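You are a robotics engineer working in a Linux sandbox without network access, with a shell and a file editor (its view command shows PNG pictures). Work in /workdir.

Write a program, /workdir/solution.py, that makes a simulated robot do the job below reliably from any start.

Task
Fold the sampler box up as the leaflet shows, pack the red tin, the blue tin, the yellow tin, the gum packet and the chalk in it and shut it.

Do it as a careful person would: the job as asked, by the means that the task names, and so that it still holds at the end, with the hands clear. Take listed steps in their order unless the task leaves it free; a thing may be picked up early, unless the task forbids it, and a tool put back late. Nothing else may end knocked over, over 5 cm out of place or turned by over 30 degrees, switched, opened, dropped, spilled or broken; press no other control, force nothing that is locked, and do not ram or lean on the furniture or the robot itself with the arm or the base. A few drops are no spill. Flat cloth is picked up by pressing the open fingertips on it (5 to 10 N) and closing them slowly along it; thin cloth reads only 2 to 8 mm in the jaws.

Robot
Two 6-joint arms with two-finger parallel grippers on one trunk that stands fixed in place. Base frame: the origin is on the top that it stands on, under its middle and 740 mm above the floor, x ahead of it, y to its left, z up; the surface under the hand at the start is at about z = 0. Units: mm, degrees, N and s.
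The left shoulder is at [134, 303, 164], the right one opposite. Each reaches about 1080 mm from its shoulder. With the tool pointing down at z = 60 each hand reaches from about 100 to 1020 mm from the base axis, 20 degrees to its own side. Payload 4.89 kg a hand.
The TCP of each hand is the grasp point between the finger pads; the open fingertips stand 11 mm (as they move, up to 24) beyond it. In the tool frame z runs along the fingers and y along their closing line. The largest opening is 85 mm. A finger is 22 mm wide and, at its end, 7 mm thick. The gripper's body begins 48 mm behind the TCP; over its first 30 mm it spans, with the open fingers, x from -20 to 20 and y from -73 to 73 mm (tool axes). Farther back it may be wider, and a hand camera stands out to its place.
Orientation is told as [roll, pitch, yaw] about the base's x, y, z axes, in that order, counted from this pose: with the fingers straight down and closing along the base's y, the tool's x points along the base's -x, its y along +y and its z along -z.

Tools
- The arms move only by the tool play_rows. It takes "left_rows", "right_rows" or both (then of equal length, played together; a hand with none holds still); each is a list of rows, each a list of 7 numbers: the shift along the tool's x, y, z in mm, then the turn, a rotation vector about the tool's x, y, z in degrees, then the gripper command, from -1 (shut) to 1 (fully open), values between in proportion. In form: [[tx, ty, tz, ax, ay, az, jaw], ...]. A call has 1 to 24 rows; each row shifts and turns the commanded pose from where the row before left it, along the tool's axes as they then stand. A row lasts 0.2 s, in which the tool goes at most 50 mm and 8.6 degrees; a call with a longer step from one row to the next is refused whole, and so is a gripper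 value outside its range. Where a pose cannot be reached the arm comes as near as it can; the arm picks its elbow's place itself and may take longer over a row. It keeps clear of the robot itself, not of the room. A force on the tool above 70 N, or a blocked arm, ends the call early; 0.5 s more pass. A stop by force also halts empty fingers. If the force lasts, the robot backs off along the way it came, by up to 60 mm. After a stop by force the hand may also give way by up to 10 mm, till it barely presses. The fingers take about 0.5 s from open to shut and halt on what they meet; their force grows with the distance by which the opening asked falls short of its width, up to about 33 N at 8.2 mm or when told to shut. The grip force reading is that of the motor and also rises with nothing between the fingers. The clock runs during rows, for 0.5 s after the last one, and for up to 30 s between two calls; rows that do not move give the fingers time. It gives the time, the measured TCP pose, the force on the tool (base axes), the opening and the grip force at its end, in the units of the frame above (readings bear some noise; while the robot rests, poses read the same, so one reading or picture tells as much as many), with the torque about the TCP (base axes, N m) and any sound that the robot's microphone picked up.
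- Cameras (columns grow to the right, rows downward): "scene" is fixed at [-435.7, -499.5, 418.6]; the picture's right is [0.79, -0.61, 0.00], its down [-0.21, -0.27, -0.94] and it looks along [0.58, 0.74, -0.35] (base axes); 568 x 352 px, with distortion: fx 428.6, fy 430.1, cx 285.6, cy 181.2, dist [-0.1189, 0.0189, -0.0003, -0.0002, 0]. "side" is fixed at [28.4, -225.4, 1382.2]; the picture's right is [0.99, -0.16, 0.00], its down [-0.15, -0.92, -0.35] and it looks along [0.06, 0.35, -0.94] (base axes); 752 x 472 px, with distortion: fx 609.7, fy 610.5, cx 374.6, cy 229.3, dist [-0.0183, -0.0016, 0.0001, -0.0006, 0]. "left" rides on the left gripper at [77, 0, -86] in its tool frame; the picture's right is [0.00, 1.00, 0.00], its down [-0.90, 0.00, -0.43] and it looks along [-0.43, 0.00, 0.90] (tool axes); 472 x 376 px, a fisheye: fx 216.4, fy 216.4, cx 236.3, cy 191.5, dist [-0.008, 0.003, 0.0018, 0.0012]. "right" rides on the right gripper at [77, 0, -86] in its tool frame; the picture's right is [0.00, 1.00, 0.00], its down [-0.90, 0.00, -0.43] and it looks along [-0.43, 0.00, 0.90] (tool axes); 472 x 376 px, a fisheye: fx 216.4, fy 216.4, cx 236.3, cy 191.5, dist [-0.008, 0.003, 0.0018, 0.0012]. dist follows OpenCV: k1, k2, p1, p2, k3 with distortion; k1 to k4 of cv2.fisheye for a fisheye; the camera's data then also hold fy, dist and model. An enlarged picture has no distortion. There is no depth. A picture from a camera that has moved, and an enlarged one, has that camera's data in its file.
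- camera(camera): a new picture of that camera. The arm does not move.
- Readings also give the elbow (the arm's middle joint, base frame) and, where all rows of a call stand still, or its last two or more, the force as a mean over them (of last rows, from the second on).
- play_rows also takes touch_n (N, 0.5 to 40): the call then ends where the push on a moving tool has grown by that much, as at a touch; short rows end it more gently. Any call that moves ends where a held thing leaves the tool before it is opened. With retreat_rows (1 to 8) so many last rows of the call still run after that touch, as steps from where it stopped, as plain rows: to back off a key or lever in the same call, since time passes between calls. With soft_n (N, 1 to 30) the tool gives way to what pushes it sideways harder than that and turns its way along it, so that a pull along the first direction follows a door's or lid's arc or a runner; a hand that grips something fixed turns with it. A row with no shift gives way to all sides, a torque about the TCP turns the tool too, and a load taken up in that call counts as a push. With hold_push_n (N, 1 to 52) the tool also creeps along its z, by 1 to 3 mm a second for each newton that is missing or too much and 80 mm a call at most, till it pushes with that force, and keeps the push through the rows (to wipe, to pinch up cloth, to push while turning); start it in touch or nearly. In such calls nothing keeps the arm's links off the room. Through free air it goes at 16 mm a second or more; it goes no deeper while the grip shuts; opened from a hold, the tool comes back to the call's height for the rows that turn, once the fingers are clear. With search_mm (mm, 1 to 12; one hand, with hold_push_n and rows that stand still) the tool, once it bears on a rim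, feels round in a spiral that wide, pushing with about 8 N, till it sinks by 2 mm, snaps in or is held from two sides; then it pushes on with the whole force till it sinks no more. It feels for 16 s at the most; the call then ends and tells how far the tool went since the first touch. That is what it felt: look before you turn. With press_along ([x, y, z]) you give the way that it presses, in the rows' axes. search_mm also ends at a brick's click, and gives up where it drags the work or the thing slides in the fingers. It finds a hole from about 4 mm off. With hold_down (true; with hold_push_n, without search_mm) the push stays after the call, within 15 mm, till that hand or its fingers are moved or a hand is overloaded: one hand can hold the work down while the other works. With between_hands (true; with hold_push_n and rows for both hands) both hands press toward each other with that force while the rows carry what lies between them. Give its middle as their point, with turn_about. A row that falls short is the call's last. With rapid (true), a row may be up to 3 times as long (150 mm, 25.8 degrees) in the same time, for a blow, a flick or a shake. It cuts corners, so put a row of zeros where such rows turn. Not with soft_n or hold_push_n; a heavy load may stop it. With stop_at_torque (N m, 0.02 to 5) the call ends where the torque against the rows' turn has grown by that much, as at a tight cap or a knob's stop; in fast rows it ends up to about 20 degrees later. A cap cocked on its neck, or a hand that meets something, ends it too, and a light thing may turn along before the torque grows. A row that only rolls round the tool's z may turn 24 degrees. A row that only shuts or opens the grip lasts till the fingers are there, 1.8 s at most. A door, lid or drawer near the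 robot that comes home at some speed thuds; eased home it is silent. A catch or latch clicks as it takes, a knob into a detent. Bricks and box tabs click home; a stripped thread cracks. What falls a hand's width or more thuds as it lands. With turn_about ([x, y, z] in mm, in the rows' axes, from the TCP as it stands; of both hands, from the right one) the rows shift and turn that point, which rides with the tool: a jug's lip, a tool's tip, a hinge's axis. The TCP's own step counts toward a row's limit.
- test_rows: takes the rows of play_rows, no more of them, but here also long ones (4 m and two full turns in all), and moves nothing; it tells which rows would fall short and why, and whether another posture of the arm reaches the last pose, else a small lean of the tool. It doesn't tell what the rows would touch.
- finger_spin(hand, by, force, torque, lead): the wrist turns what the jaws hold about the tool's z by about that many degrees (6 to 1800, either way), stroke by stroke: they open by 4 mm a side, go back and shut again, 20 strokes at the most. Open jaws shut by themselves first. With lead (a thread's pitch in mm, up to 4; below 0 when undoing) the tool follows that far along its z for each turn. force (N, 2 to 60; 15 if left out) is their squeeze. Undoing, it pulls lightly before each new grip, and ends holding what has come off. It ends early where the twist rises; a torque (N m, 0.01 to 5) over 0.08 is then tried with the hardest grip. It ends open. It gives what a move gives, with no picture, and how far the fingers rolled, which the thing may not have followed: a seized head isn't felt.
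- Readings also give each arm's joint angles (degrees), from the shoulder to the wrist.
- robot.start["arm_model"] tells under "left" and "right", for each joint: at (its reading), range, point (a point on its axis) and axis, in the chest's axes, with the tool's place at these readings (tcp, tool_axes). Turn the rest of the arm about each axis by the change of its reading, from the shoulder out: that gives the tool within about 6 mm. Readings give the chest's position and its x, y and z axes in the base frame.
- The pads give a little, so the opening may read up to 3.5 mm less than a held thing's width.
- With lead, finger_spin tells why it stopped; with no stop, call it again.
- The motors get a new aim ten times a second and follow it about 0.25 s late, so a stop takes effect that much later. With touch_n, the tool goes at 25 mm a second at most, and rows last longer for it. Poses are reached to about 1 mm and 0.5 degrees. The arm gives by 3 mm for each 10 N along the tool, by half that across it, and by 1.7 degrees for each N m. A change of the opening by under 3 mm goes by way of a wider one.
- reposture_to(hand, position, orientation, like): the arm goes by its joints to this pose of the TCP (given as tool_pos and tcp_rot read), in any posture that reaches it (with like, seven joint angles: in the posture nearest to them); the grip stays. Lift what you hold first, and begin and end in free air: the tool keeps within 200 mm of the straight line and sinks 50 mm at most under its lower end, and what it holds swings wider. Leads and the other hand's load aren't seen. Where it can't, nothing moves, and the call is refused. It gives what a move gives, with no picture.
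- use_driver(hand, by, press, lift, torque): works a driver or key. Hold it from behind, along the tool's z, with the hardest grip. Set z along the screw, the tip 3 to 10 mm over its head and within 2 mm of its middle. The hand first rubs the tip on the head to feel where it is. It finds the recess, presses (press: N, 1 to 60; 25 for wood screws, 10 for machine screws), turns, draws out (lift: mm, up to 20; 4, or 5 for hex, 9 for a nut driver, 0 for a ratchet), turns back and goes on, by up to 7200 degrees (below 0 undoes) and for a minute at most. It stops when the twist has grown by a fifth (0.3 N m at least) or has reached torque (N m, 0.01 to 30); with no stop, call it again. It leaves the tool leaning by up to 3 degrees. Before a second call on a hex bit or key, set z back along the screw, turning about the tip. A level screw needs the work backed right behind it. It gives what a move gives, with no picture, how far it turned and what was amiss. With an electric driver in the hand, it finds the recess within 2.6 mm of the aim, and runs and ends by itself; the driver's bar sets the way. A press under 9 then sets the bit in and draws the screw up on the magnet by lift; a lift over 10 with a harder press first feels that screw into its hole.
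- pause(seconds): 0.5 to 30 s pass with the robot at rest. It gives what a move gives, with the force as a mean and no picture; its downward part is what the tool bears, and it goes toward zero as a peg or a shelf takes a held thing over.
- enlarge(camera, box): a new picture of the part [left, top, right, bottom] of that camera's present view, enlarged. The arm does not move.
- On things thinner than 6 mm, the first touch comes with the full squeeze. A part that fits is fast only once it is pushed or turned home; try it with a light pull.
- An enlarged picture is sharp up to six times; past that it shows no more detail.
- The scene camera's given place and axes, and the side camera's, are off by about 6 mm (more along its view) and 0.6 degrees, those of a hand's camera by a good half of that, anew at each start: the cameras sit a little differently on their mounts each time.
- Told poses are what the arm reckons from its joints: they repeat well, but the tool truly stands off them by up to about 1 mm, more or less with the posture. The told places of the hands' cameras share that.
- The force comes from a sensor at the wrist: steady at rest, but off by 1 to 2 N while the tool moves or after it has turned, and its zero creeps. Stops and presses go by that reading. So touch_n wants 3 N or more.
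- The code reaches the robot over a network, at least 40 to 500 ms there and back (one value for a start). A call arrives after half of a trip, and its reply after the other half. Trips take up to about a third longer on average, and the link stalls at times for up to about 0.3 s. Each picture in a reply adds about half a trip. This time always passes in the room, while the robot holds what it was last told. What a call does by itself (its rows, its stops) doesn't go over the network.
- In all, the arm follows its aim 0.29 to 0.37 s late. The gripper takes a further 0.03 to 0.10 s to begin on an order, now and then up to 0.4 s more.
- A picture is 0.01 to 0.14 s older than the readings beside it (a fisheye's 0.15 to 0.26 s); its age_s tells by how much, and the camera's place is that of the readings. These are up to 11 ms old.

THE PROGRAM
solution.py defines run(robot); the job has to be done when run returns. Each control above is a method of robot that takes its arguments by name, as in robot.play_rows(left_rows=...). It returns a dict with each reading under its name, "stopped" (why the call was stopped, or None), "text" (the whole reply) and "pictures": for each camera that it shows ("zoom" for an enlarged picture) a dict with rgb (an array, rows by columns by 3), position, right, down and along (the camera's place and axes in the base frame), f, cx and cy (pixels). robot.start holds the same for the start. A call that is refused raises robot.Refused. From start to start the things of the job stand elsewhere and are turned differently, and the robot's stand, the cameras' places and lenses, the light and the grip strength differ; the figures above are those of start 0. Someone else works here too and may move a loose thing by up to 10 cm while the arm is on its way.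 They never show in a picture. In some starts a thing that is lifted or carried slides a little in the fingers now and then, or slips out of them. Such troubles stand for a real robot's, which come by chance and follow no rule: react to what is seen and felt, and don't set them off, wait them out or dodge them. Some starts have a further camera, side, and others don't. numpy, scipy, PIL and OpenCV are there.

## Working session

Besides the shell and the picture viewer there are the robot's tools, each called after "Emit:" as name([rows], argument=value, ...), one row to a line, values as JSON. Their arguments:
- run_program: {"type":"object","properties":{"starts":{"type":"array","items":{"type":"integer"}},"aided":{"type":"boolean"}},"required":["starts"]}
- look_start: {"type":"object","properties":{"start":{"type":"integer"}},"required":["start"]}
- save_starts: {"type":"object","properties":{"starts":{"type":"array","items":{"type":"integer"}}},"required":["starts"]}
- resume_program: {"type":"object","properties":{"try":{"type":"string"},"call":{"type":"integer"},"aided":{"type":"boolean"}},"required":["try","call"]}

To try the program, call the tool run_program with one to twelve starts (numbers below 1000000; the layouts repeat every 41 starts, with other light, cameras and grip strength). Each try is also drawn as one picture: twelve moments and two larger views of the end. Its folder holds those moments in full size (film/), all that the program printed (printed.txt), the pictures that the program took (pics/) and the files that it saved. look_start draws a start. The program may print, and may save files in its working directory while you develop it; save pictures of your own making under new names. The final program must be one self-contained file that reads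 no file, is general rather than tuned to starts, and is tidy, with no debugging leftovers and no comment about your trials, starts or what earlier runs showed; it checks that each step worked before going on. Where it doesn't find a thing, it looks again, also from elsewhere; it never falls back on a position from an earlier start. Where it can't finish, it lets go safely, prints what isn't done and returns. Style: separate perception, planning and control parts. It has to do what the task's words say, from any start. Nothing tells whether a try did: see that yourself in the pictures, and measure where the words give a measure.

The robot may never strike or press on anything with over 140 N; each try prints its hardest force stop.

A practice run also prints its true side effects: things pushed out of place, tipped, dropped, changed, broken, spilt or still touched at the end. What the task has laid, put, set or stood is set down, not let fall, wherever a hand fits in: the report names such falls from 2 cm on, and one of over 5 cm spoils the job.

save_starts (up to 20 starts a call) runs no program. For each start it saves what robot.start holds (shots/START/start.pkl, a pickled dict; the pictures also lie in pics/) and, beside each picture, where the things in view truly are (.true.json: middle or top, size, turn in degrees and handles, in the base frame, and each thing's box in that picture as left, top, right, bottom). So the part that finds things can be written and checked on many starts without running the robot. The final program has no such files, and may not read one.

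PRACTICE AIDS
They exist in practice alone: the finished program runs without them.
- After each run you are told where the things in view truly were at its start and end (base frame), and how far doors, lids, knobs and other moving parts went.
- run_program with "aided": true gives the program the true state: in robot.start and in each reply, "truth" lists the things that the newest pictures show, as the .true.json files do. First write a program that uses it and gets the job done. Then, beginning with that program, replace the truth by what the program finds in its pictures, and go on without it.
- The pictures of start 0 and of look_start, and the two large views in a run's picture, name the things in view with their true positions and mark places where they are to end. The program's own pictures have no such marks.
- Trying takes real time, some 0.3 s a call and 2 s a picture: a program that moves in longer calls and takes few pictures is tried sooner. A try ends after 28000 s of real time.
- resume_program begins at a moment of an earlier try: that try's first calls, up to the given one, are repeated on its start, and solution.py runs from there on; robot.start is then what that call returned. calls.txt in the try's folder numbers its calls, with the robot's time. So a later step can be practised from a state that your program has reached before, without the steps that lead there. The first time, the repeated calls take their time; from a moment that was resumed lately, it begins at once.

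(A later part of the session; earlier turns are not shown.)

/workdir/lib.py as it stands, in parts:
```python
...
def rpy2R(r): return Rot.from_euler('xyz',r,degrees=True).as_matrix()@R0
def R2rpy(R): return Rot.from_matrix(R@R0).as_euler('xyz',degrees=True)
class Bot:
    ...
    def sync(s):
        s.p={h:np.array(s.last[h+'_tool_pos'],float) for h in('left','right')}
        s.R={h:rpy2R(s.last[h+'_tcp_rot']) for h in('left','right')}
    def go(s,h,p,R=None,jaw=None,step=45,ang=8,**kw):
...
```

View /workdir/runs/003_start4/film.png

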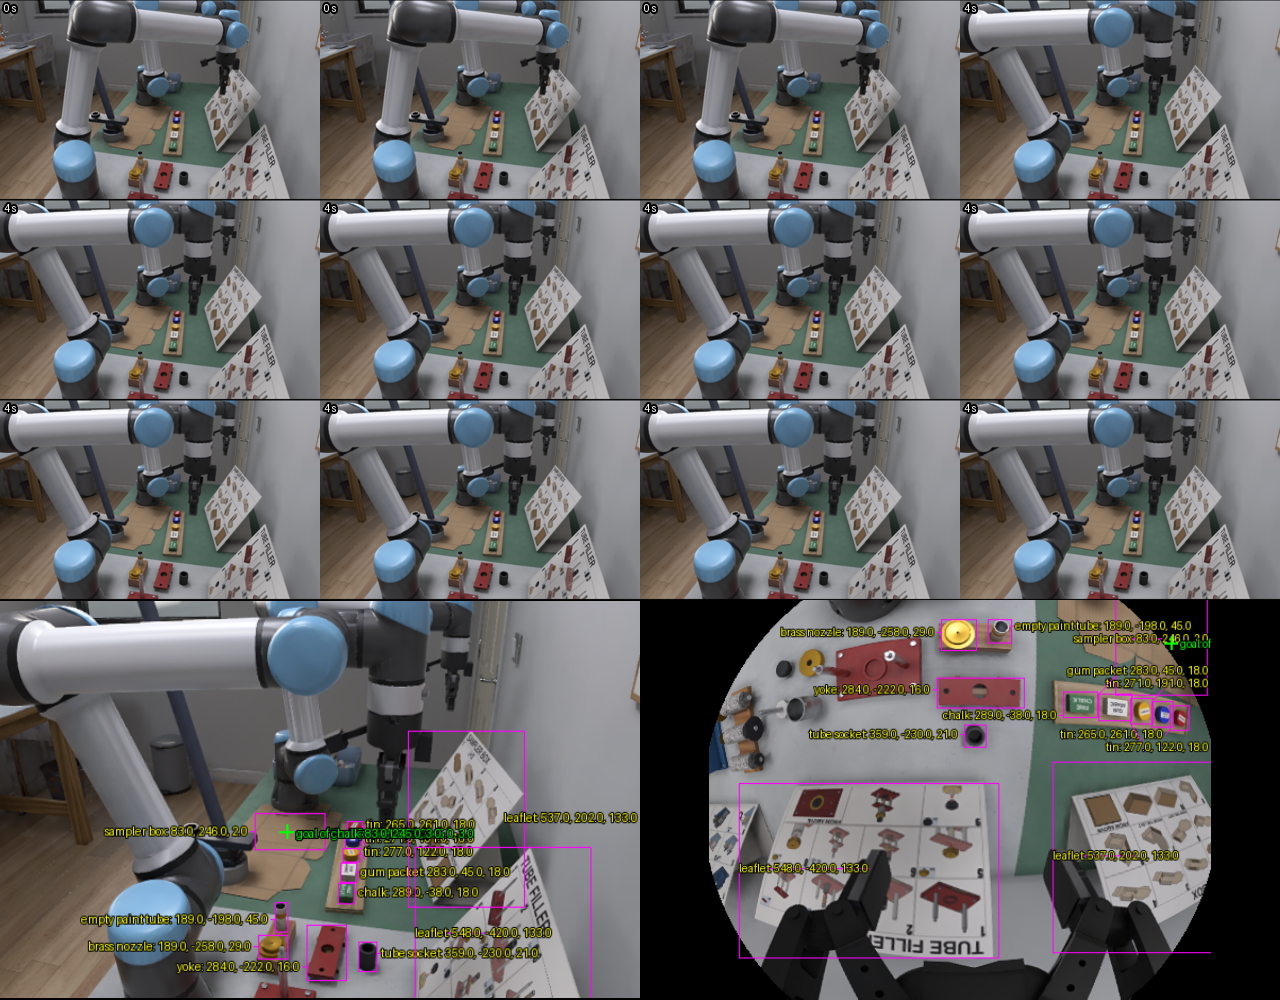

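```bash
cd /workdir; cat > mont.py <<'E'
import sys
from PIL import Image, ImageDraw
out=sys.argv[1]; nc=int(sys.argv[2]); w=int(sys.argv[3]); fs=sys.argv[4:]
ims=[Image.open(f).convert('RGB') for f in fs]
ims=[m.resize((w,int(m.height*w/m.width)),Image.LANCZOS) for m in ims]
h=max(m.height for m in ims); nr=(len(ims)+nc-1)//nc
W=Image.new('RGB',(w*nc,h*nr))
for i,m in enumerate(ims):
    ImageDraw.Draw(m).text((3,3),fs[i].split('/')[-1][:-4],fill=(255,255,0))
    W.paste(m,((i%nc)*w,(i//nc)*h))
W.save(out)
E
python3 mont.py m.png 2 752 runs/003_start4/pics/00[3-6]_zoom.png
```

```text
(no output)
```

View /workdir/m.png

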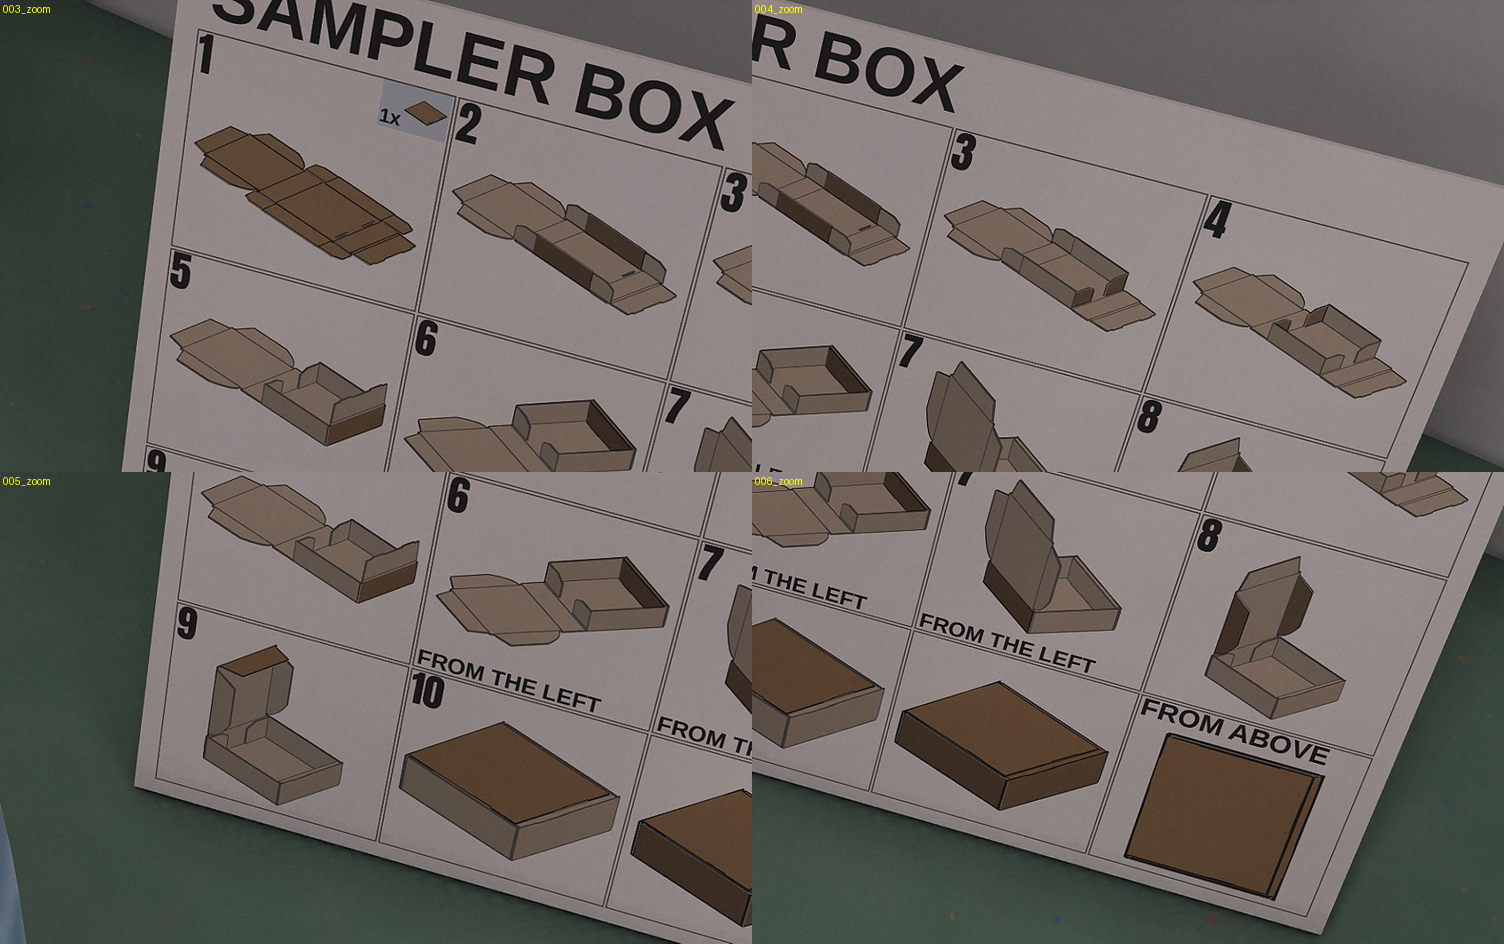

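View /workdir/runs/003_start4/pics/007_zoom.png

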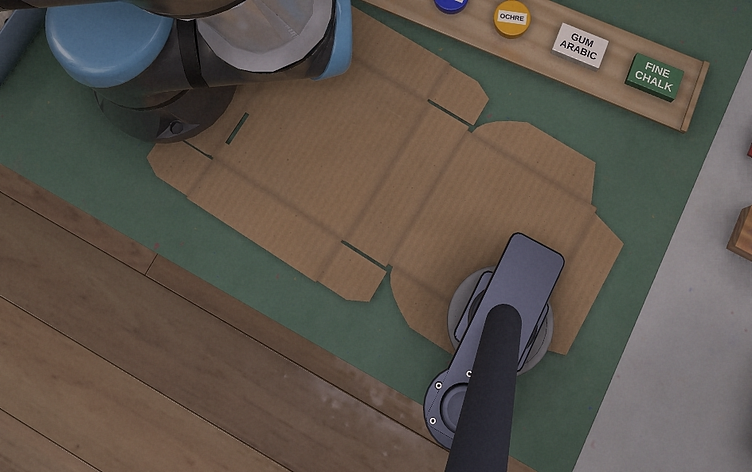

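```bash
cd /workdir; cat > parts.py <<'E'
import json,pickle,glob,numpy as np
from collections import defaultdict
P=defaultdict(list)
for s in range(40):
    T={}
    for f in glob.glob(f'shots/{s}/pics/*.true.json'):
        for t in json.load(open(f))['things']: T[t['name']]=t
    b=T['sampler box']; a=np.radians(b['yaw']-180); c=np.array(b['centre']);c[2]=0
    R=np.array([[np.cos(a),-np.sin(a),0],[np.sin(a),np.cos(a),0],[0,0,1]])
    for n,t in T.items():
        if 'pivot' in t:
            P[n].append(np.r_[R.T@(t['centre']-c),R.T@(t['pivot']-c),R.T@np.array(t['axis']),R.T@(t.get('handles',[c])[0]-c),t['shut_open']])
np.set_printoptions(suppress=True,precision=1,linewidth=200)
for n,v in P.items(): print(n,len(v),np.mean(v,0))
E
python3 parts.py; python3 mont.py m.png 3 568 shots/{0,1,2,3,4,5,6,7,8}/pics/000_scene.png
```

```text
sampler box left back ear 31 [ 105.5 -105.     2.   106.3  -78.     2.    -1.    -0.     0.    95.9 -125.5    2.    90.     0. ]
sampler box left side 21 [105.6   0.2   2.   81.3   0.1   2.   -0.   -1.    0.    0.    0.    0.   90.    0. ]
sampler box left lid wing 26 [  95.7 -209.1    2.    77.4 -206.3    2.     0.    -1.     0.   109.3 -220.2    2.    90.     0. ]
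sampler box left front ear 14 [105.6 107.6   2.  106.3  78.3   2.    1.   -0.    0.   95.8 130.2   2.   90.    0. ]
sampler box lid flap 3 [   1.2 -302.3    2.     1.2 -283.1    2.    -1.    -0.     0.     1.  -315.     2.    90.     0. ]
sampler box inner wall 5 [  0.4 160.5   2.    0.1 136.6   2.    1.    0.    0.    0.2 175.6   2.   90.    0. ]
sampler box wall top 1 [ -0.  134.3   2.    0.1 130.7   2.    1.    0.    0.    0.    0.    0.   90.    0. ]
sampler box front wall 1 [  0.1 106.3   2.    0.1  81.8   2.    1.    0.    0.    0.    0.    0.   90.    0. ]
sampler box lid 1 [   1.8 -206.8    2.     1.6 -130.6    2.    -1.    -0.     0.     0.     0.     0.    90.     0. ]
```

View /workdir/m.png

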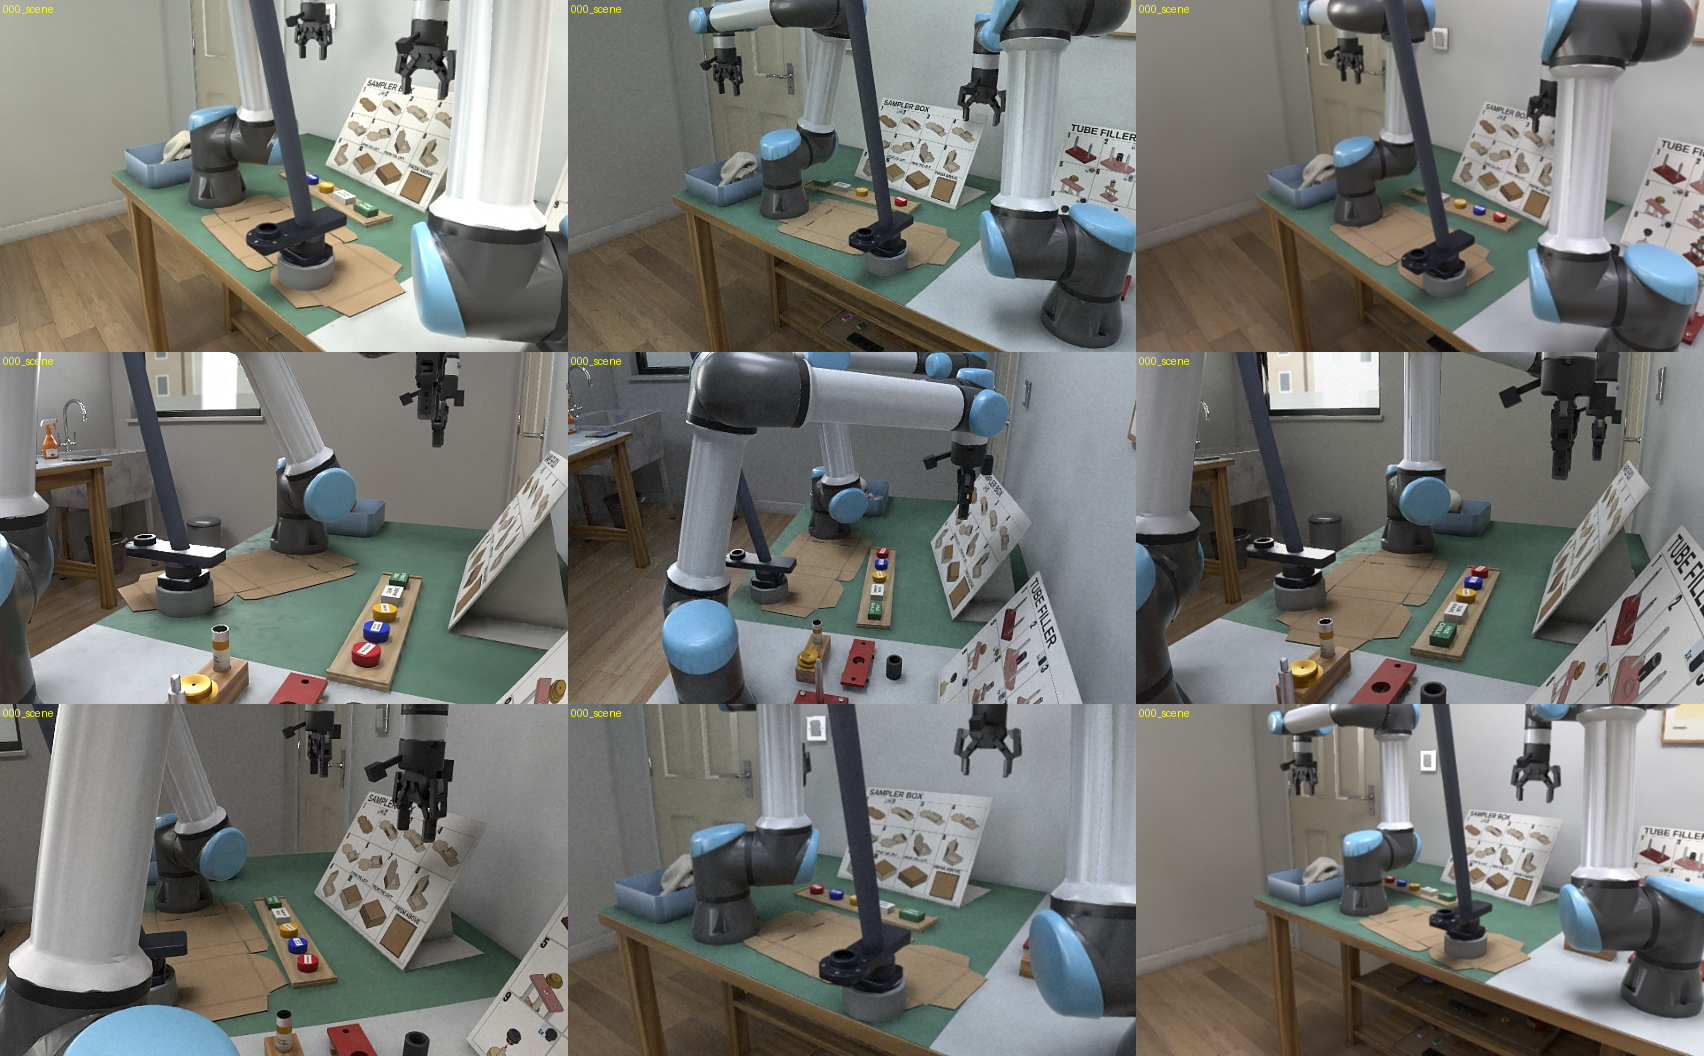

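```bash
cd /workdir; cat >> lib.py <<'E'
    def test(s,h,p,R):
        p=np.array(p,float)
        row=[*(s.R[h].T@(p-s.p[h])),*np.degrees(Rot.from_matrix(s.R[h].T@R).as_rotvec()),s.jaw[h]]
        r=s.r.test_rows(**{h+'_rows':[[float(x) for x in row]]})
        print('TEST',h,p,R2rpy(R).round(),r['text'][:400])
        return r
    def truth(s,cam='side'):
        r=s.r.camera(camera=cam)
        print('  T',[(t['name'][12:],t.get('now',(t.get('centre'),t.get('yaw'),t.get('tilt')))) for t in r['truth'] if t['name'].startswith('sampler') and 'inside' not in t['name']])
        return r
E
cat > body.py <<'E'
def run(robot):
    b=Bot(robot)
    b.go('left',[300,780,330])
    b.go('left',[100,850,330])
    b.go('right',[200,150,300],rpy2R([0,0,0]))
    b.go('right',[100,183,200],rpy2R([0,0,90]))
    b.truth('right'); b.truth()
    for p in [(0,0,300),(0,0,150),(0,0,30),(30,60,30),(60,300,20),(60,330,20),(60,360,20),(60,420,20)]:
        b.test('right',p,rpy2R([0,0,90]))
    b.go('right',[72,183,50],jaw=-1)
    r=b.go('right',[72,183,10],step=10,touch_n=5)
    print(r['text'])
    b.last=robot.play_rows(right_rows=[[0,0,0,0,0,0,-1]]*4+[[0,-5,0,0,0,0,-1]]*6,hold_push_n=10); print(b.last['text']); b.sync()
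    b.truth()
    b.last=robot.play_rows(right_rows=[[0,0,0,0,0,0,-1]]*2+[[-5,0,0,0,0,0,-1]]*10,hold_push_n=10); print(b.last['text']); b.sync()
    b.truth()
E
cat lib.py body.py > solution.py
```

```text
(no output)
```

Emit:
run_program(starts=[0], aided=true)

```text
start 0: the program ran to its end; ended at 23 s after 20 calls; force stops 0; side effects: sampler is still touched; picture: runs/004_start0/film.png
truly, at the start (base frame, mm): sampler box middle [72.0, 183.0, 2.0], turned 174.0 degrees; tin middle [316.0, 402.0, 18.0], turned -114.0 degrees; sampler box inside top [71.0, 182.0, 3.0], turned 174.0 degrees; tin middle [306.0, 333.0, 18.0], turned -99.0 degrees; tin middle [295.0, 264.0, 18.0], turned -84.0 degrees; gum packet middle [284.0, 188.0, 18.0], turned -99.0 degrees; chalk middle [271.0, 105.0, 18.0], turned -99.0 degrees; leaflet middle [520.0, 219.0, 133.0], turned -99.0 degrees; order board middle [294.0, 254.0, 7.0], turned -99.0 degrees; sampler box left back ear middle [165.0, 67.0, 2.0], turned to 0.0 degrees (shut 90.0, open 0.0); sampler box left side middle [177.0, 172.0, 2.0], turned to 0.0 degrees (shut 90.0, open 0.0); sampler box left lid wing middle [144.0, -35.0, 2.0], turned to 0.0 degrees (shut 90.0, open 0.0); tube socket middle [359.0, -230.0, 21.0], turned -90.0 degrees; yoke middle [284.0, -222.0, 16.0], turned -90.0 degrees; empty paint tube middle [189.0, -198.0, 45.0], turned -90.0 degrees; sampler box left front ear middle [188.0, 279.0, 2.0], turned to -0.0 degrees (shut 90.0, open 0.0)
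truly, at the end (base frame, mm): sampler box middle [92.0, 217.0, 2.0], turned 173.0 degrees; tin middle [316.0, 402.0, 18.0], turned -114.0 degrees; sampler box inside top [92.0, 215.0, 3.0], turned 173.0 degrees; tin middle [306.0, 333.0, 18.0], turned -99.0 degrees; tin middle [295.0, 264.0, 18.0], turned -84.0 degrees; gum packet middle [284.0, 188.0, 18.0], turned -99.0 degrees; chalk middle [271.0, 105.0, 18.0], turned -99.0 degrees; sampler box front wall middle [104.0, 322.0, 2.0], turned to 0.0 degrees (shut 90.0, open 0.0); sampler box left side middle [197.0, 205.0, 2.0], turned to 0.2 degrees (shut 90.0, open 0.0); sampler box right side middle [-13.0, 229.0, 2.0], turned to 0.1 degrees (shut 90.0, open 0.0); sampler box wall top middle [107.0, 349.0, 2.0], turned to -0.0 degrees (shut 90.0, open 0.0); sampler box back wall middle [80.0, 112.0, 2.0], turned to 0.0 degrees (shut 90.0, open 0.0); sampler box left front ear middle [209.0, 312.0, 2.0], turned to 0.0 degrees (shut 90.0, open 0.0); sampler box inner wall middle [110.0, 376.0, 2.0], turned to -0.0 degrees (shut 90.0, open 0.0); sampler box right front ear middle [-1.0, 336.0, 2.0], turned to 0.0 degrees (shut 90.0, open 0.0); sampler box left back ear middle [184.0, 100.0, 2.0], turned to 0.1 degrees (shut 90.0, open 0.0)
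truly, parts that move: sampler box left back ear turns from 90 (shut) to 0 (open) degrees: 0 at the start, 0 to 0.1 on the way, 0.1 at the end; sampler box left side turns from 90 (shut) to 0 (open) degrees: 0 at the start, 0 to 0.2 on the way, 0.2 at the end; sampler box left lid wing turns from 90 (shut) to 0 (open) degrees: 0 at the start, 0 to 0 on the way, 0 at the end; sampler box left front ear turns from 90 (shut) to 0 (open) degrees: -0 at the start, -0 to -0 on the way, 0 at the end; sampler box back wall turns from 90 (shut) to 0 (open) degrees: -0 at the start, -0 to -0 on the way, 0 at the end; sampler box front wall turns from 90 (shut) to 0 (open) degrees: -0 at the start, -0 to -0 on the way, 0 at the end; sampler box right side turns from 90 (shut) to 0 (open) degrees: 0 at the start, 0 to 0.1 on the way, 0.1 at the end; sampler box wall top turns from 90 (shut) to 0 (open) degrees: -0 at the start, -0 to -0 on the way, -0 at the end
_ft_torque: [0.02, 0.0, 0.0]
right_finger_gap: 0.0
right_finger_force: 23.1
right_joint angles: [75.9, 28.5, 0.0, 104.9, 133.4, 89.9, -14.1]
right_elbow: [102.2, -222.1, 537.9]
right joints allow a turn about the tool's z of: [190.0, -160.0]
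chest position: [0.0, -0.1, 164.0]
chest axes: [[1.0, 0.0, 0.0], [0.0, 1.0, 0.0], [0.0, 0.0, 1.0]]
stopped in row 5 (right hand): the force on the tool changed by as much as was asked; the commanded pose now lies on the row's line, as far along as the tool got
clock: 18.7
left_tool_pos: [99.6, 849.9, 330.1]
left_tcp_rot: [-0.1, 0.0, 0.0]
left_ft_force: [-0.6, 0.3, 0.6]
left_ft_torque: [-0.03, -0.1, 0.01]
left_finger_gap: 85.2
left_finger_force: 0.1
left_joint angles: [-102.8, -11.0, 0.0, 102.3, 91.3, 90.1, -102.8]
left_elbow: [85.1, 342.2, 581.0]
right_tool_pos: [101.5, 184.0, 26.4]
right_tcp_rot: [0.3, -0.2, 90.0]
right_ft_force: [-4.5, -1.2, 13.3]
right_ft_torque: [-0.13, 0.1, -0.05]
right_finger_gap: 0.0
right_finger_force: 23.2
right_joint angles: [73.2, 28.7, 0.0, 104.5, 133.3, 89.7, -16.9]
right_elbow: [112.1, -222.8, 536.9]
right joints allow a turn about the tool's z of: [190.0, -150.0]
chest position: [0.0, -0.1, 164.0]
chest axes: [[1.0, 0.0, 0.0001], [0.0, 1.0, 0.0001], [-0.0001, -0.0001, 1.0]]
  T [('', ([90.0, 186.0, 2.0], 173.0, 0)), ('left side', 0.1), ('back wall', 0.0), ('front wall', 0.0), ('right side', 0.1), ('wall top', -0.0), ('left back ear', 0.1), ('left front ear', 0.0), ('right back ear', 0.1), ('right front ear', 0.0)]
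clock: 22.2
left_tool_pos: [99.6, 850.0, 330.1]
left_tcp_rot: [-0.1, 0.0, 0.0]
left_ft_force: [0.1, -0.3, 0.5]
left_ft_torque: [0.03, 0.0, 0.01]
left_finger_gap: 85.2
left_finger_force: 0.0
left_joint angles: [-102.8, -11.0, 0.0, 102.3, 91.3, 90.1, -102.8]
left_elbow: [85.1, 342.2, 581.0]
right_tool_pos: [102.1, 232.9, 26.3]
right_tcp_rot: [0.1, 0.0, 90.0]
right_ft_force: [-0.5, -5.5, 11.1]
right_ft_torque: [-0.08, -0.1, -0.03]
right_finger_gap: 0.0
right_finger_force: 23.1
right_joint angles: [74.5, 33.9, 0.0, 95.4, 129.2, 89.9, -15.5]
right_elbow: [117.0, -189.9, 516.7]
right joints allow a turn about the tool's z of: [190.0, -160.0]
chest position: [0.0, -0.1, 164.0]
chest axes: [[1.0, 0.0, 0.0], [0.0, 1.0, 0.0001], [0.0, -0.0001, 1.0]]
  T [('', ([92.0, 217.0, 2.0], 173.0, 0)), ('front wall', 0.0), ('left side', 0.2), ('right side', 0.1), ('wall top', -0.0), ('back wall', 0.0), ('left front ear', 0.0), ('inner wall', -0.0), ('right front ear', 0.0), ('left back ear', 0.1)]
```

```bash
cd /workdir; d=$(ls -d runs/* | tail -1); grep -v -e '^left_' -e '^chest' $d/printed.txt | cut -c1-700
```

```text
left to [300. 780. 330.] at [300.9, 779.3, 330.0] [0.0, 0.1, 0.0] F [-1.0, 0.4, -0.1] q [-74.2, -10.9, 0.0, 102.3, 91.3, 90.1, -74.2]
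left to [100. 850. 330.] at [99.6, 849.9, 330.0] [-0.1, -0.2, 0.0] F [0.0, -0.8, -0.3] q [-102.9, -11.0, 0.0, 102.3, 91.1, 89.9, -102.9]
right to [200. 150. 300.] at [199.8, 150.4, 300.1] [-0.1, -0.2, 0.0] F [0.4, 0.0, -0.1] q [63.2, 11.1, 0.0, 84.5, 95.6, 90.2, 63.2]
right to [100. 183. 200.] at [99.6, 182.7, 200.3] [0.4, 0.2, 89.8] F [-0.6, -2.5, 1.2] q [73.3, 16.3, 0.0, 92.9, 109.0, 89.7, -16.6]
  T [('', ([72.0, 183.0, 2.0], 174.0, 0)), ('left side', 0.0), ('front wall', -0.0), ('back wall', -0.0), ('left front ear', -0.0), ('left back ear', 0.0), ('right side', 0.0), ('wall top', -0.0), ('inner wall', 0.0), ('right front ear', -0.0)]
  T [('', ([72.0, 183.0, 2.0], 174.0, 0)), ('left side', 0.0), ('front wall', -0.0), ('back wall', -0.0), ('left front ear', -0.0), ('left back ear', 0.0), ('right side', 0.0), ('wall top', -0.0), ('inner wall', 0.0), ('right front ear', -0.0)]
TEST right [  0.   0. 300.] [ 0.  0. 90.] right hand would fall short: row 1 (row 1: the arm would meet the robot's body; short by 45.0 mm and 0.0 degrees; no clear posture reaches the last pose from here)
TEST right [  0.   0. 150.] [ 0.  0. 90.] right hand would fall short: row 1 (row 1: the arm would meet the robot's body; short by 43.0 mm and 0.0 degrees; no clear posture reaches the last pose from here)
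TEST right [ 0.  0. 30.] [ 0.  0. 90.] right hand would fall short: row 1 (row 1: the arm would meet the robot's body; short by 60.0 mm and 0.0 degrees; no clear posture reaches the last pose from here)
TEST right [30. 60. 30.] [ 0.  0. 90.] right hand would fall short: row 1 (row 1: the arm would meet the robot's body; short by 8.0 mm and 0.0 degrees; no clear posture reaches the last pose from here)
TEST right [ 60. 300.  20.] [ 0.  0. 90.] right hand would fall short: row 1 (row 1: the arm would meet the other arm; short by 26.0 mm and 0.0 degrees; no clear posture reaches the last pose from here; it does with the tool turned by [11.0, 11.0, 0.0] degrees about the base axes)
TEST right [ 60. 330.  20.] [ 0.  0. 90.] right hand would fall short: row 1 (row 1: the arm would meet the other arm; short by 69.0 mm and 0.0 degrees; no clear posture reaches the last pose from here)
TEST right [ 60. 360.  20.] [ 0.  0. 90.] right hand would fall short: row 1 (row 1: the arm would meet the other arm; short by 105.0 mm and 0.0 degrees; no clear posture reaches the last pose from here)
TEST right [ 60. 420.  20.] [ 0.  0. 90.] right hand would fall short: row 1 (row 1: the arm would meet the other arm; short by 165.0 mm and 0.0 degrees; no clear posture reaches the last pose from here)
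right to [ 72. 183.  50.] at [73.0, 183.2, 50.3] [0.1, -0.1, 90.0] F [-1.2, -2.0, 1.0] q [75.9, 26.3, 0.0, 103.8, 130.1, 89.9, -14.1]
STOP stopped in row 5 (right hand): the force on the tool changed by as much as was asked; the commanded pose now lies on the row's line, as far along as the tool got
right to [ 72. 183.  10.] at [72.6, 183.1, 26.3] [0.1, -0.1, 90.0] F [0.3, -0.4, 1.2] q [75.9, 28.5, 0.0, 104.9, 133.4, 89.9, -14.1]
clock: 15.8
right_tool_pos: [72.6, 183.1, 26.3]
right_tcp_rot: [0.1, -0.1, 90.0]
right_ft_force: [0.3, -0.4, 1.2]
right_ft_torque: [0.02, 0.0, 0.0]
right_finger_gap: 0.0
right_finger_force: 23.1
right_joint angles: [75.9, 28.5, 0.0, 104.9, 133.4, 89.9, -14.1]
right_elbow: [102.2, -222.1, 537.9]
right joints allow a turn about the tool's z of: [190.0, -160.0]
stopped in row 5 (right hand): the force on the tool changed by as much as was asked; the commanded pose now lies on the row's line, as far along as the tool got
clock: 18.7
right_tool_pos: [101.5, 184.0, 26.4]
right_tcp_rot: [0.3, -0.2, 90.0]
right_ft_force: [-4.5, -1.2, 13.3]
right_ft_torque: [-0.13, 0.1, -0.05]
right_finger_gap: 0.0
right_finger_force: 23.2
right_joint angles: [73.2, 28.7, 0.0, 104.5, 133.3, 89.7, -16.9]
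right_elbow: [112.1, -222.8, 536.9]
right joints allow a turn about the tool's z of: [190.0, -150.0]
  T [('', ([90.0, 186.0, 2.0], 173.0, 0)), ('left side', 0.1), ('back wall', 0.0), ('front wall', 0.0), ('right side', 0.1), ('wall top', -0.0), ('left back ear', 0.1), ('left front ear', 0.0), ('right back ear', 0.1), ('right front ear', 0.0)]
clock: 22.2
right_tool_pos: [102.1, 232.9, 26.3]
right_tcp_rot: [0.1, 0.0, 90.0]
right_ft_force: [-0.5, -5.5, 11.1]
right_ft_torque: [-0.08, -0.1, -0.03]
right_finger_gap: 0.0
right_finger_force: 23.1
right_joint angles: [74.5, 33.9, 0.0, 95.4, 129.2, 89.9, -15.5]
right_elbow: [117.0, -189.9, 516.7]
right joints allow a turn about the tool's z of: [190.0, -160.0]
  T [('', ([92.0, 217.0, 2.0], 173.0, 0)), ('front wall', 0.0), ('left side', 0.2), ('right side', 0.1), ('wall top', -0.0), ('back wall', 0.0), ('left front ear', 0.0), ('inner wall', -0.0), ('right front ear', 0.0), ('left back ear', 0.1)]
```

```bash
cd /workdir; d=$(ls -d runs/* | tail -1); ls $d/pics | grep png; python3 mont.py m.png 2 752 $d/pics/00[5-6]*.png $d/pics/020*.png $d/film/11*
```

```text
000_left.png
000_right.png
000_scene.png
000_side.png
006_right.png
007_side.png
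021_side.png
023_side.pngTraceback (most recent call last):
  File "/workdir/mont.py", line 4, in <module>
    ims=[Image.open(f).convert('RGB') for f in fs]
         ~~~~~~~~~~^^^
    fp = builtins.open(filename, "rb")
FileNotFoundError: [Errno 2] No such file or directory: 'runs/004_start0/pics/020*.png'
```

View /workdir/m.png

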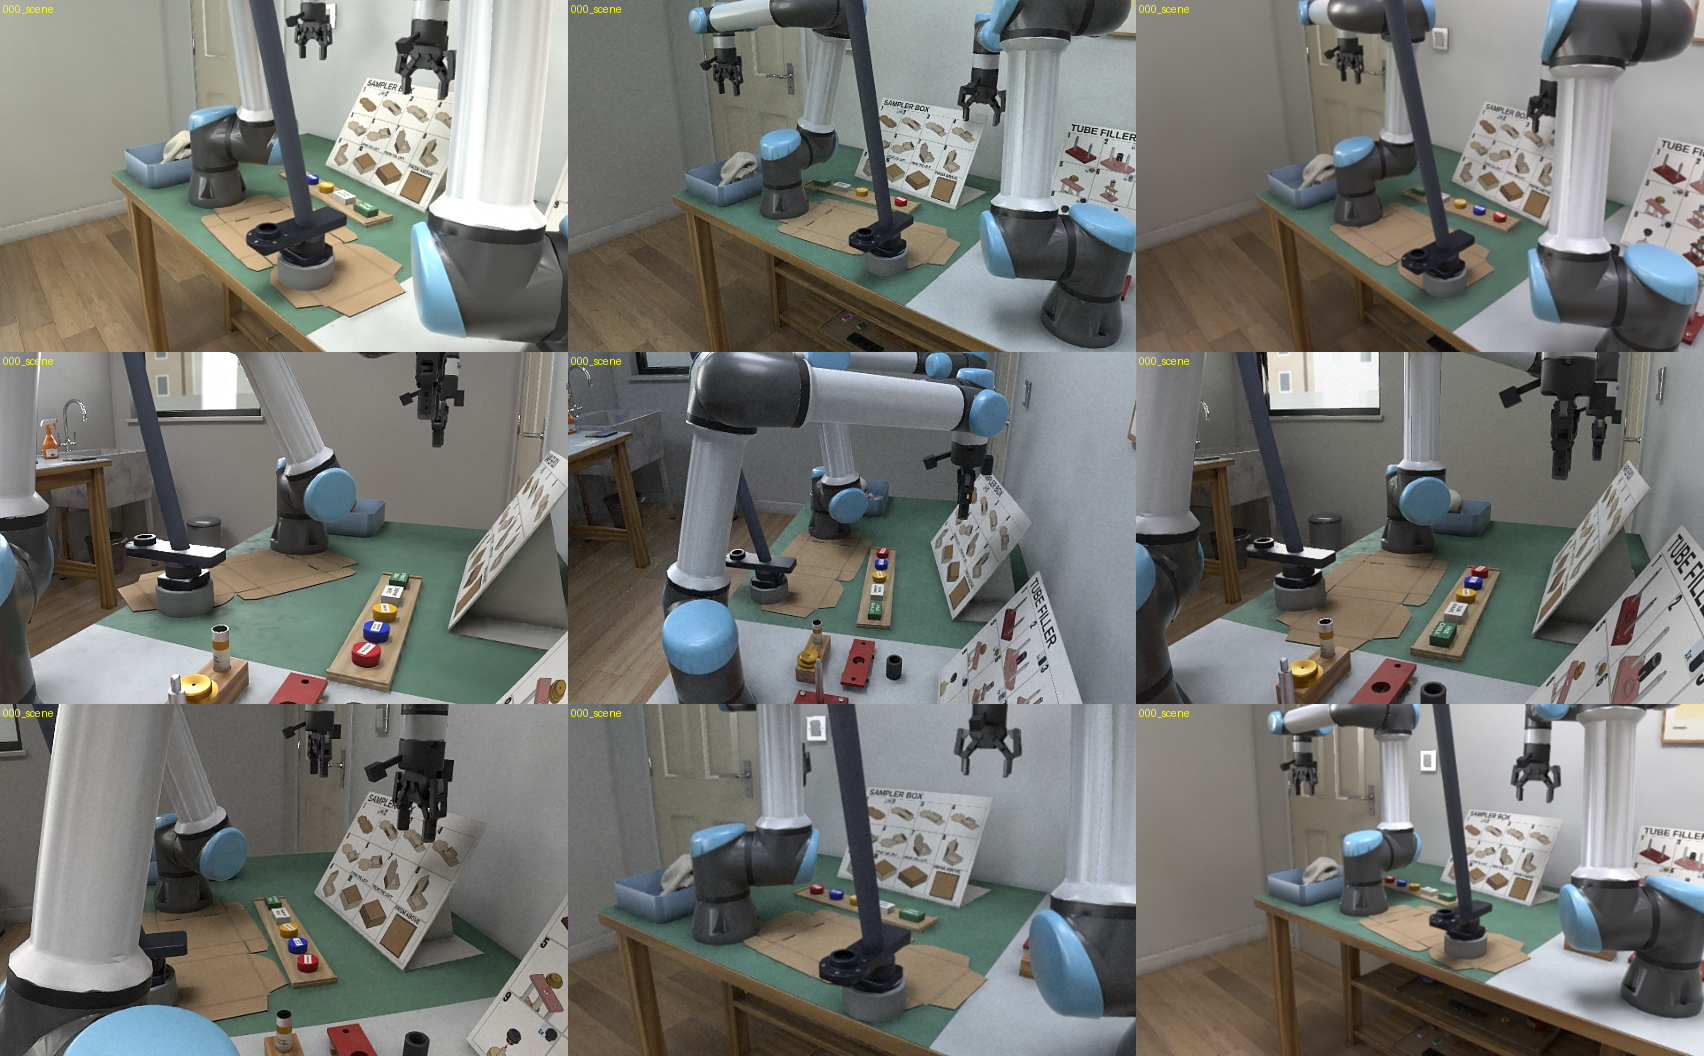

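```bash
cd /workdir; rm m.png; d=$(ls -d runs/* | tail -1); python3 mont.py m.png 2 700 $d/pics/006*.png $d/pics/023*.png
```

```text
(no output)
```

View /workdir/m.png

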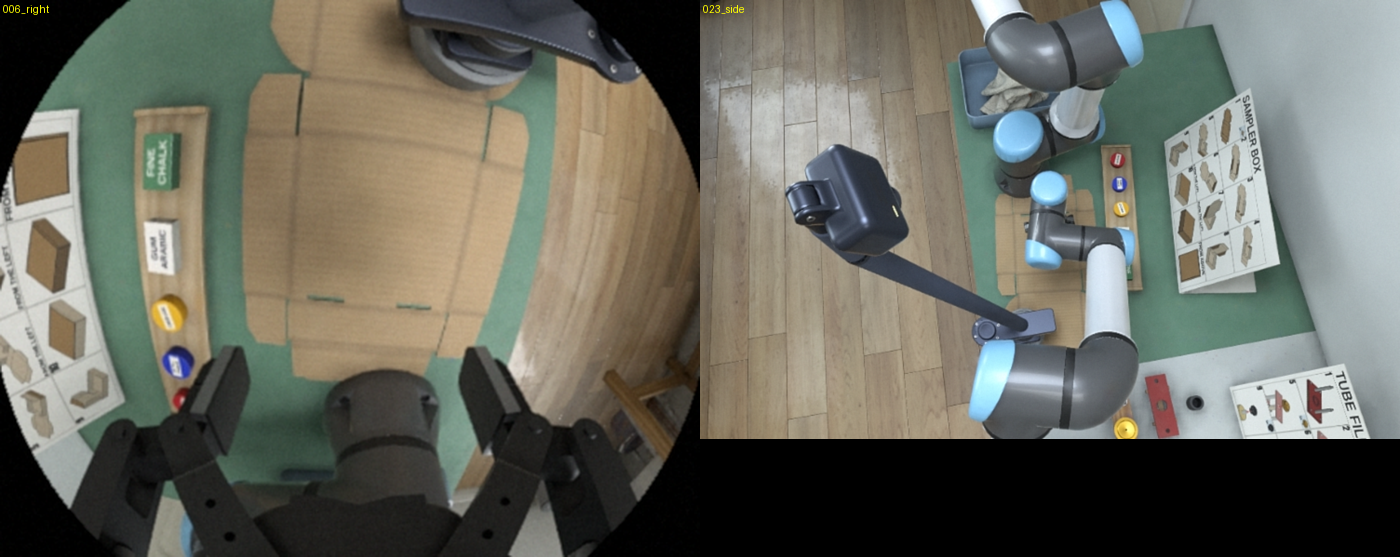

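```bash
cd /workdir; cat > lib.py <<'E'
import numpy as np, json, pickle, cv2
from scipy.spatial.transform import Rotation as Rot
from PIL import Image
np.set_printoptions(suppress=True,precision=1,linewidth=200)
R0=np.diag([-1.,1.,-1.])
HANDS=('left','right')
def rpy2R(r): return Rot.from_euler('xyz',r,degrees=True).as_matrix()@R0
def R2rpy(R): return Rot.from_matrix(R@R0).as_euler('xyz',degrees=True)
def rot(ax,deg):
    ax={'x':[1,0,0],'y':[0,1,0],'z':[0,0,1]}[ax] if isinstance(ax,str) else ax
    ax=np.array(ax,float); return Rot.from_rotvec(ax/np.linalg.norm(ax)*np.radians(deg)).as_matrix()
def ori(yaw,lean=0,toward=0):
    "tool down, turned by yaw, the wrist leaning by `lean` toward bearing `toward`"
    t=np.radians(toward)
    return rot([-np.sin(t),np.cos(t),0],lean)@rot('z',yaw)@R0
TIP=23.3
class Bot:
    def __init__(s,robot):
        s.r=robot; s.last=robot.start
        s.gap={h:(85 if s.last[h+'_finger_gap']>84 else 0 if s.last[h+'_finger_force']>10 else s.last[h+'_finger_gap']) for h in HANDS}
        s.p={};s.R={}
        for h in HANDS: s.sync(h)
        s.c=np.zeros(3); s.B=np.eye(3); s.T={}
        s.note(s.last)
    def note(s,r):
        for t in r.get('truth',[]):
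            s.T[t['name'].replace('sampler box ','')]=t
    def frame(s):
        t=s.T['sampler box']; s.c=np.array([*t['centre'][:2],0]); s.B=rot('z',t['yaw']-180)
    def sync(s,h):
        s.p[h]=np.array(s.last[h+'_tool_pos'],float); s.R[h]=rpy2R(s.last[h+'_tcp_rot'])
    def W(s,tip,R,gap=0,off=(0,0,TIP)):
        "box-frame tip pose -> base-frame TCP waypoint"
        Rw=s.B@R
        return (s.c+s.B@np.array(tip,float)-Rw@np.array(off,float),Rw,gap)
    def play(s,left=None,right=None,step=45,ang=8,say=True,**kw):
        paths={h:w for h,w in(('left',left),('right',right)) if w}
        rows={h:[] for h in paths}; poses={h:[] for h in paths}
        cur={h:(s.p[h],s.R[h],s.gap[h]) for h in paths}
        for k in range(max(len(w) for w in paths.values())):
            tg={h:w[min(k,len(w)-1)] for h,w in paths.items()}
            rv={h:Rot.from_matrix(cur[h][1].T@tg[h][1]).as_rotvec() for h in paths}
            n=int(max(max(1,np.ceil(np.linalg.norm(np.array(tg[h][0])-cur[h][0])/step),np.ceil(np.degrees(np.linalg.norm(rv[h]))/ang)) for h in paths))
            for h in paths:
                p,Rc,g=cur[h]; d=(np.array(tg[h][0],float)-p)/n
                for i in range(n):
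                    gi=tg[h][2]
                    rows[h].append([float(x) for x in(*(Rc.T@d),*np.degrees(rv[h]/n),np.clip(gi/42.5-1,-1,1))])
                    Rc=Rc@Rot.from_rotvec(rv[h]/n).as_matrix(); p=p+d
                    poses[h].append((p,Rc,gi))
                cur[h]=poses[h][-1]
        N=len(rows[h])
        for i in range(0,N,24):
            s.last=s.r.play_rows(**{h+'_rows':rows[h][i:i+24] for h in paths},**kw)
            for h in paths: s.p[h],s.R[h],s.gap[h]=poses[h][min(N,i+24)-1]
            extra=[l for l in s.last['text'].split('\n') if not l.startswith(('left_','right_','chest','clock','left joints','right joints'))]
            if extra: print('   !!',extra)
            if s.last['stopped'] or 'hold_push_n' in kw:
                for h in paths: s.sync(h)
                if s.last['stopped']: break
        if say:
            for h in paths: s.say(h)
        return s.last
    def say(s,h):
        L=s.last; R=rpy2R(L[h+'_tcp_rot']); p=np.array(L[h+'_tool_pos'])
        print(f"{L['clock']:.0f}",h[0],'tip',s.B.T@(p+R[:,2]*TIP-s.c),'err',s.B.T@(p-s.p[h]),'F',s.B.T@L[h+'_ft_force'],'gap',L[h+'_finger_gap'],'q',np.delete(L[h+'_joint angles'],2).round().astype(int))
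    def test(s,h,*ws):
        p,R=s.p[h],s.R[h]; rows=[]
        for w in ws:
            rows.append([float(x) for x in(*(R.T@(w[0]-p)),*np.degrees(Rot.from_matrix(R.T@w[1]).as_rotvec()),w[2]/42.5-1)]); p,R=w[:2]
        return s.r.test_rows(**{h+'_rows':rows})['text']
    def truth(s,*cams):
        seen={}
        for cam in cams:
            r=s.r.camera(camera=cam); s.note(r)
            seen.update({t['name'][12:]:t.get('now',(t.get('centre'),t.get('yaw'),t.get('tilt'))) for t in r.get('truth',[]) if t['name'].startswith('sampler') and 'inside' not in t['name']})
        print('  T',{k:v for k,v in seen.items() if k=='' or abs(v)>.5})
        return r
    def zoom(s,cam,pt,half=150):
        c=s.cams[cam]; d=s.c+s.B@np.array(pt,float)-c['position']; z=d@c['along']
        u=c['cx']+c['f']*(d@c['right'])/z; v=c['cy']+c['f']*(d@c['down'])/z; k=c['f']*half/z
        r=s.r.enlarge(camera=cam,box=[int(max(0,u-k)),int(max(0,v-k*.63)),int(u+k),int(v+k*.63)]); s.note(r)
        print('  Z',{t['name'][12:]:t.get('now',(t.get('centre'),t.get('yaw'),t.get('tilt'))) for t in r.get('truth',[]) if t['name'].startswith('sampler') and 'inside' not in t['name'] and abs(t.get('now',1))>.5})
        return r
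E
cat > body.py <<'E'
def run(robot):
    b=Bot(robot); b.frame(); W=b.W; b.cams=robot.start['pictures']
    b.play(right=[([200,50,300],ori(0),0)],left=[([330,450,300],ori(0),0)])
    b.play(right=[W([-30,-30,150],ori(0,20,200))])
    b.play(right=[W([-30,-30,10],ori(0,20,200))])
    b.play(right=[W([-30,-30,1],ori(0,20,200))],step=3)
    for R in (ori(90),ori(-90),ori(0),ori(90,15,0),ori(90,30,0),ori(90,20,90)):
        print(b.test('left',W([140,30,150],R),W([140,30,1],R)))
    R=ori(90,0,0)
    b.play(left=[W([142,50,150],R),W([142,50,10],R)])
    b.play(left=[W([142,50,0.5],R)],step=3)
    b.zoom('scene',[50,0,30],200);b.zoom('side',[50,0,30],300)
    for u in (139,138,137,136,135):
        b.play(left=[W([u,50,0.5],R)],step=3)
    for a in (5,10,15,20,30):
        b.play(left=[W([81.3+7+46.7*np.cos(np.radians(a)),50,0.5+48*np.sin(np.radians(a))],R)],step=3)
        b.truth('left')
E
cat lib.py body.py > solution.py
```

```text
(no output)
```

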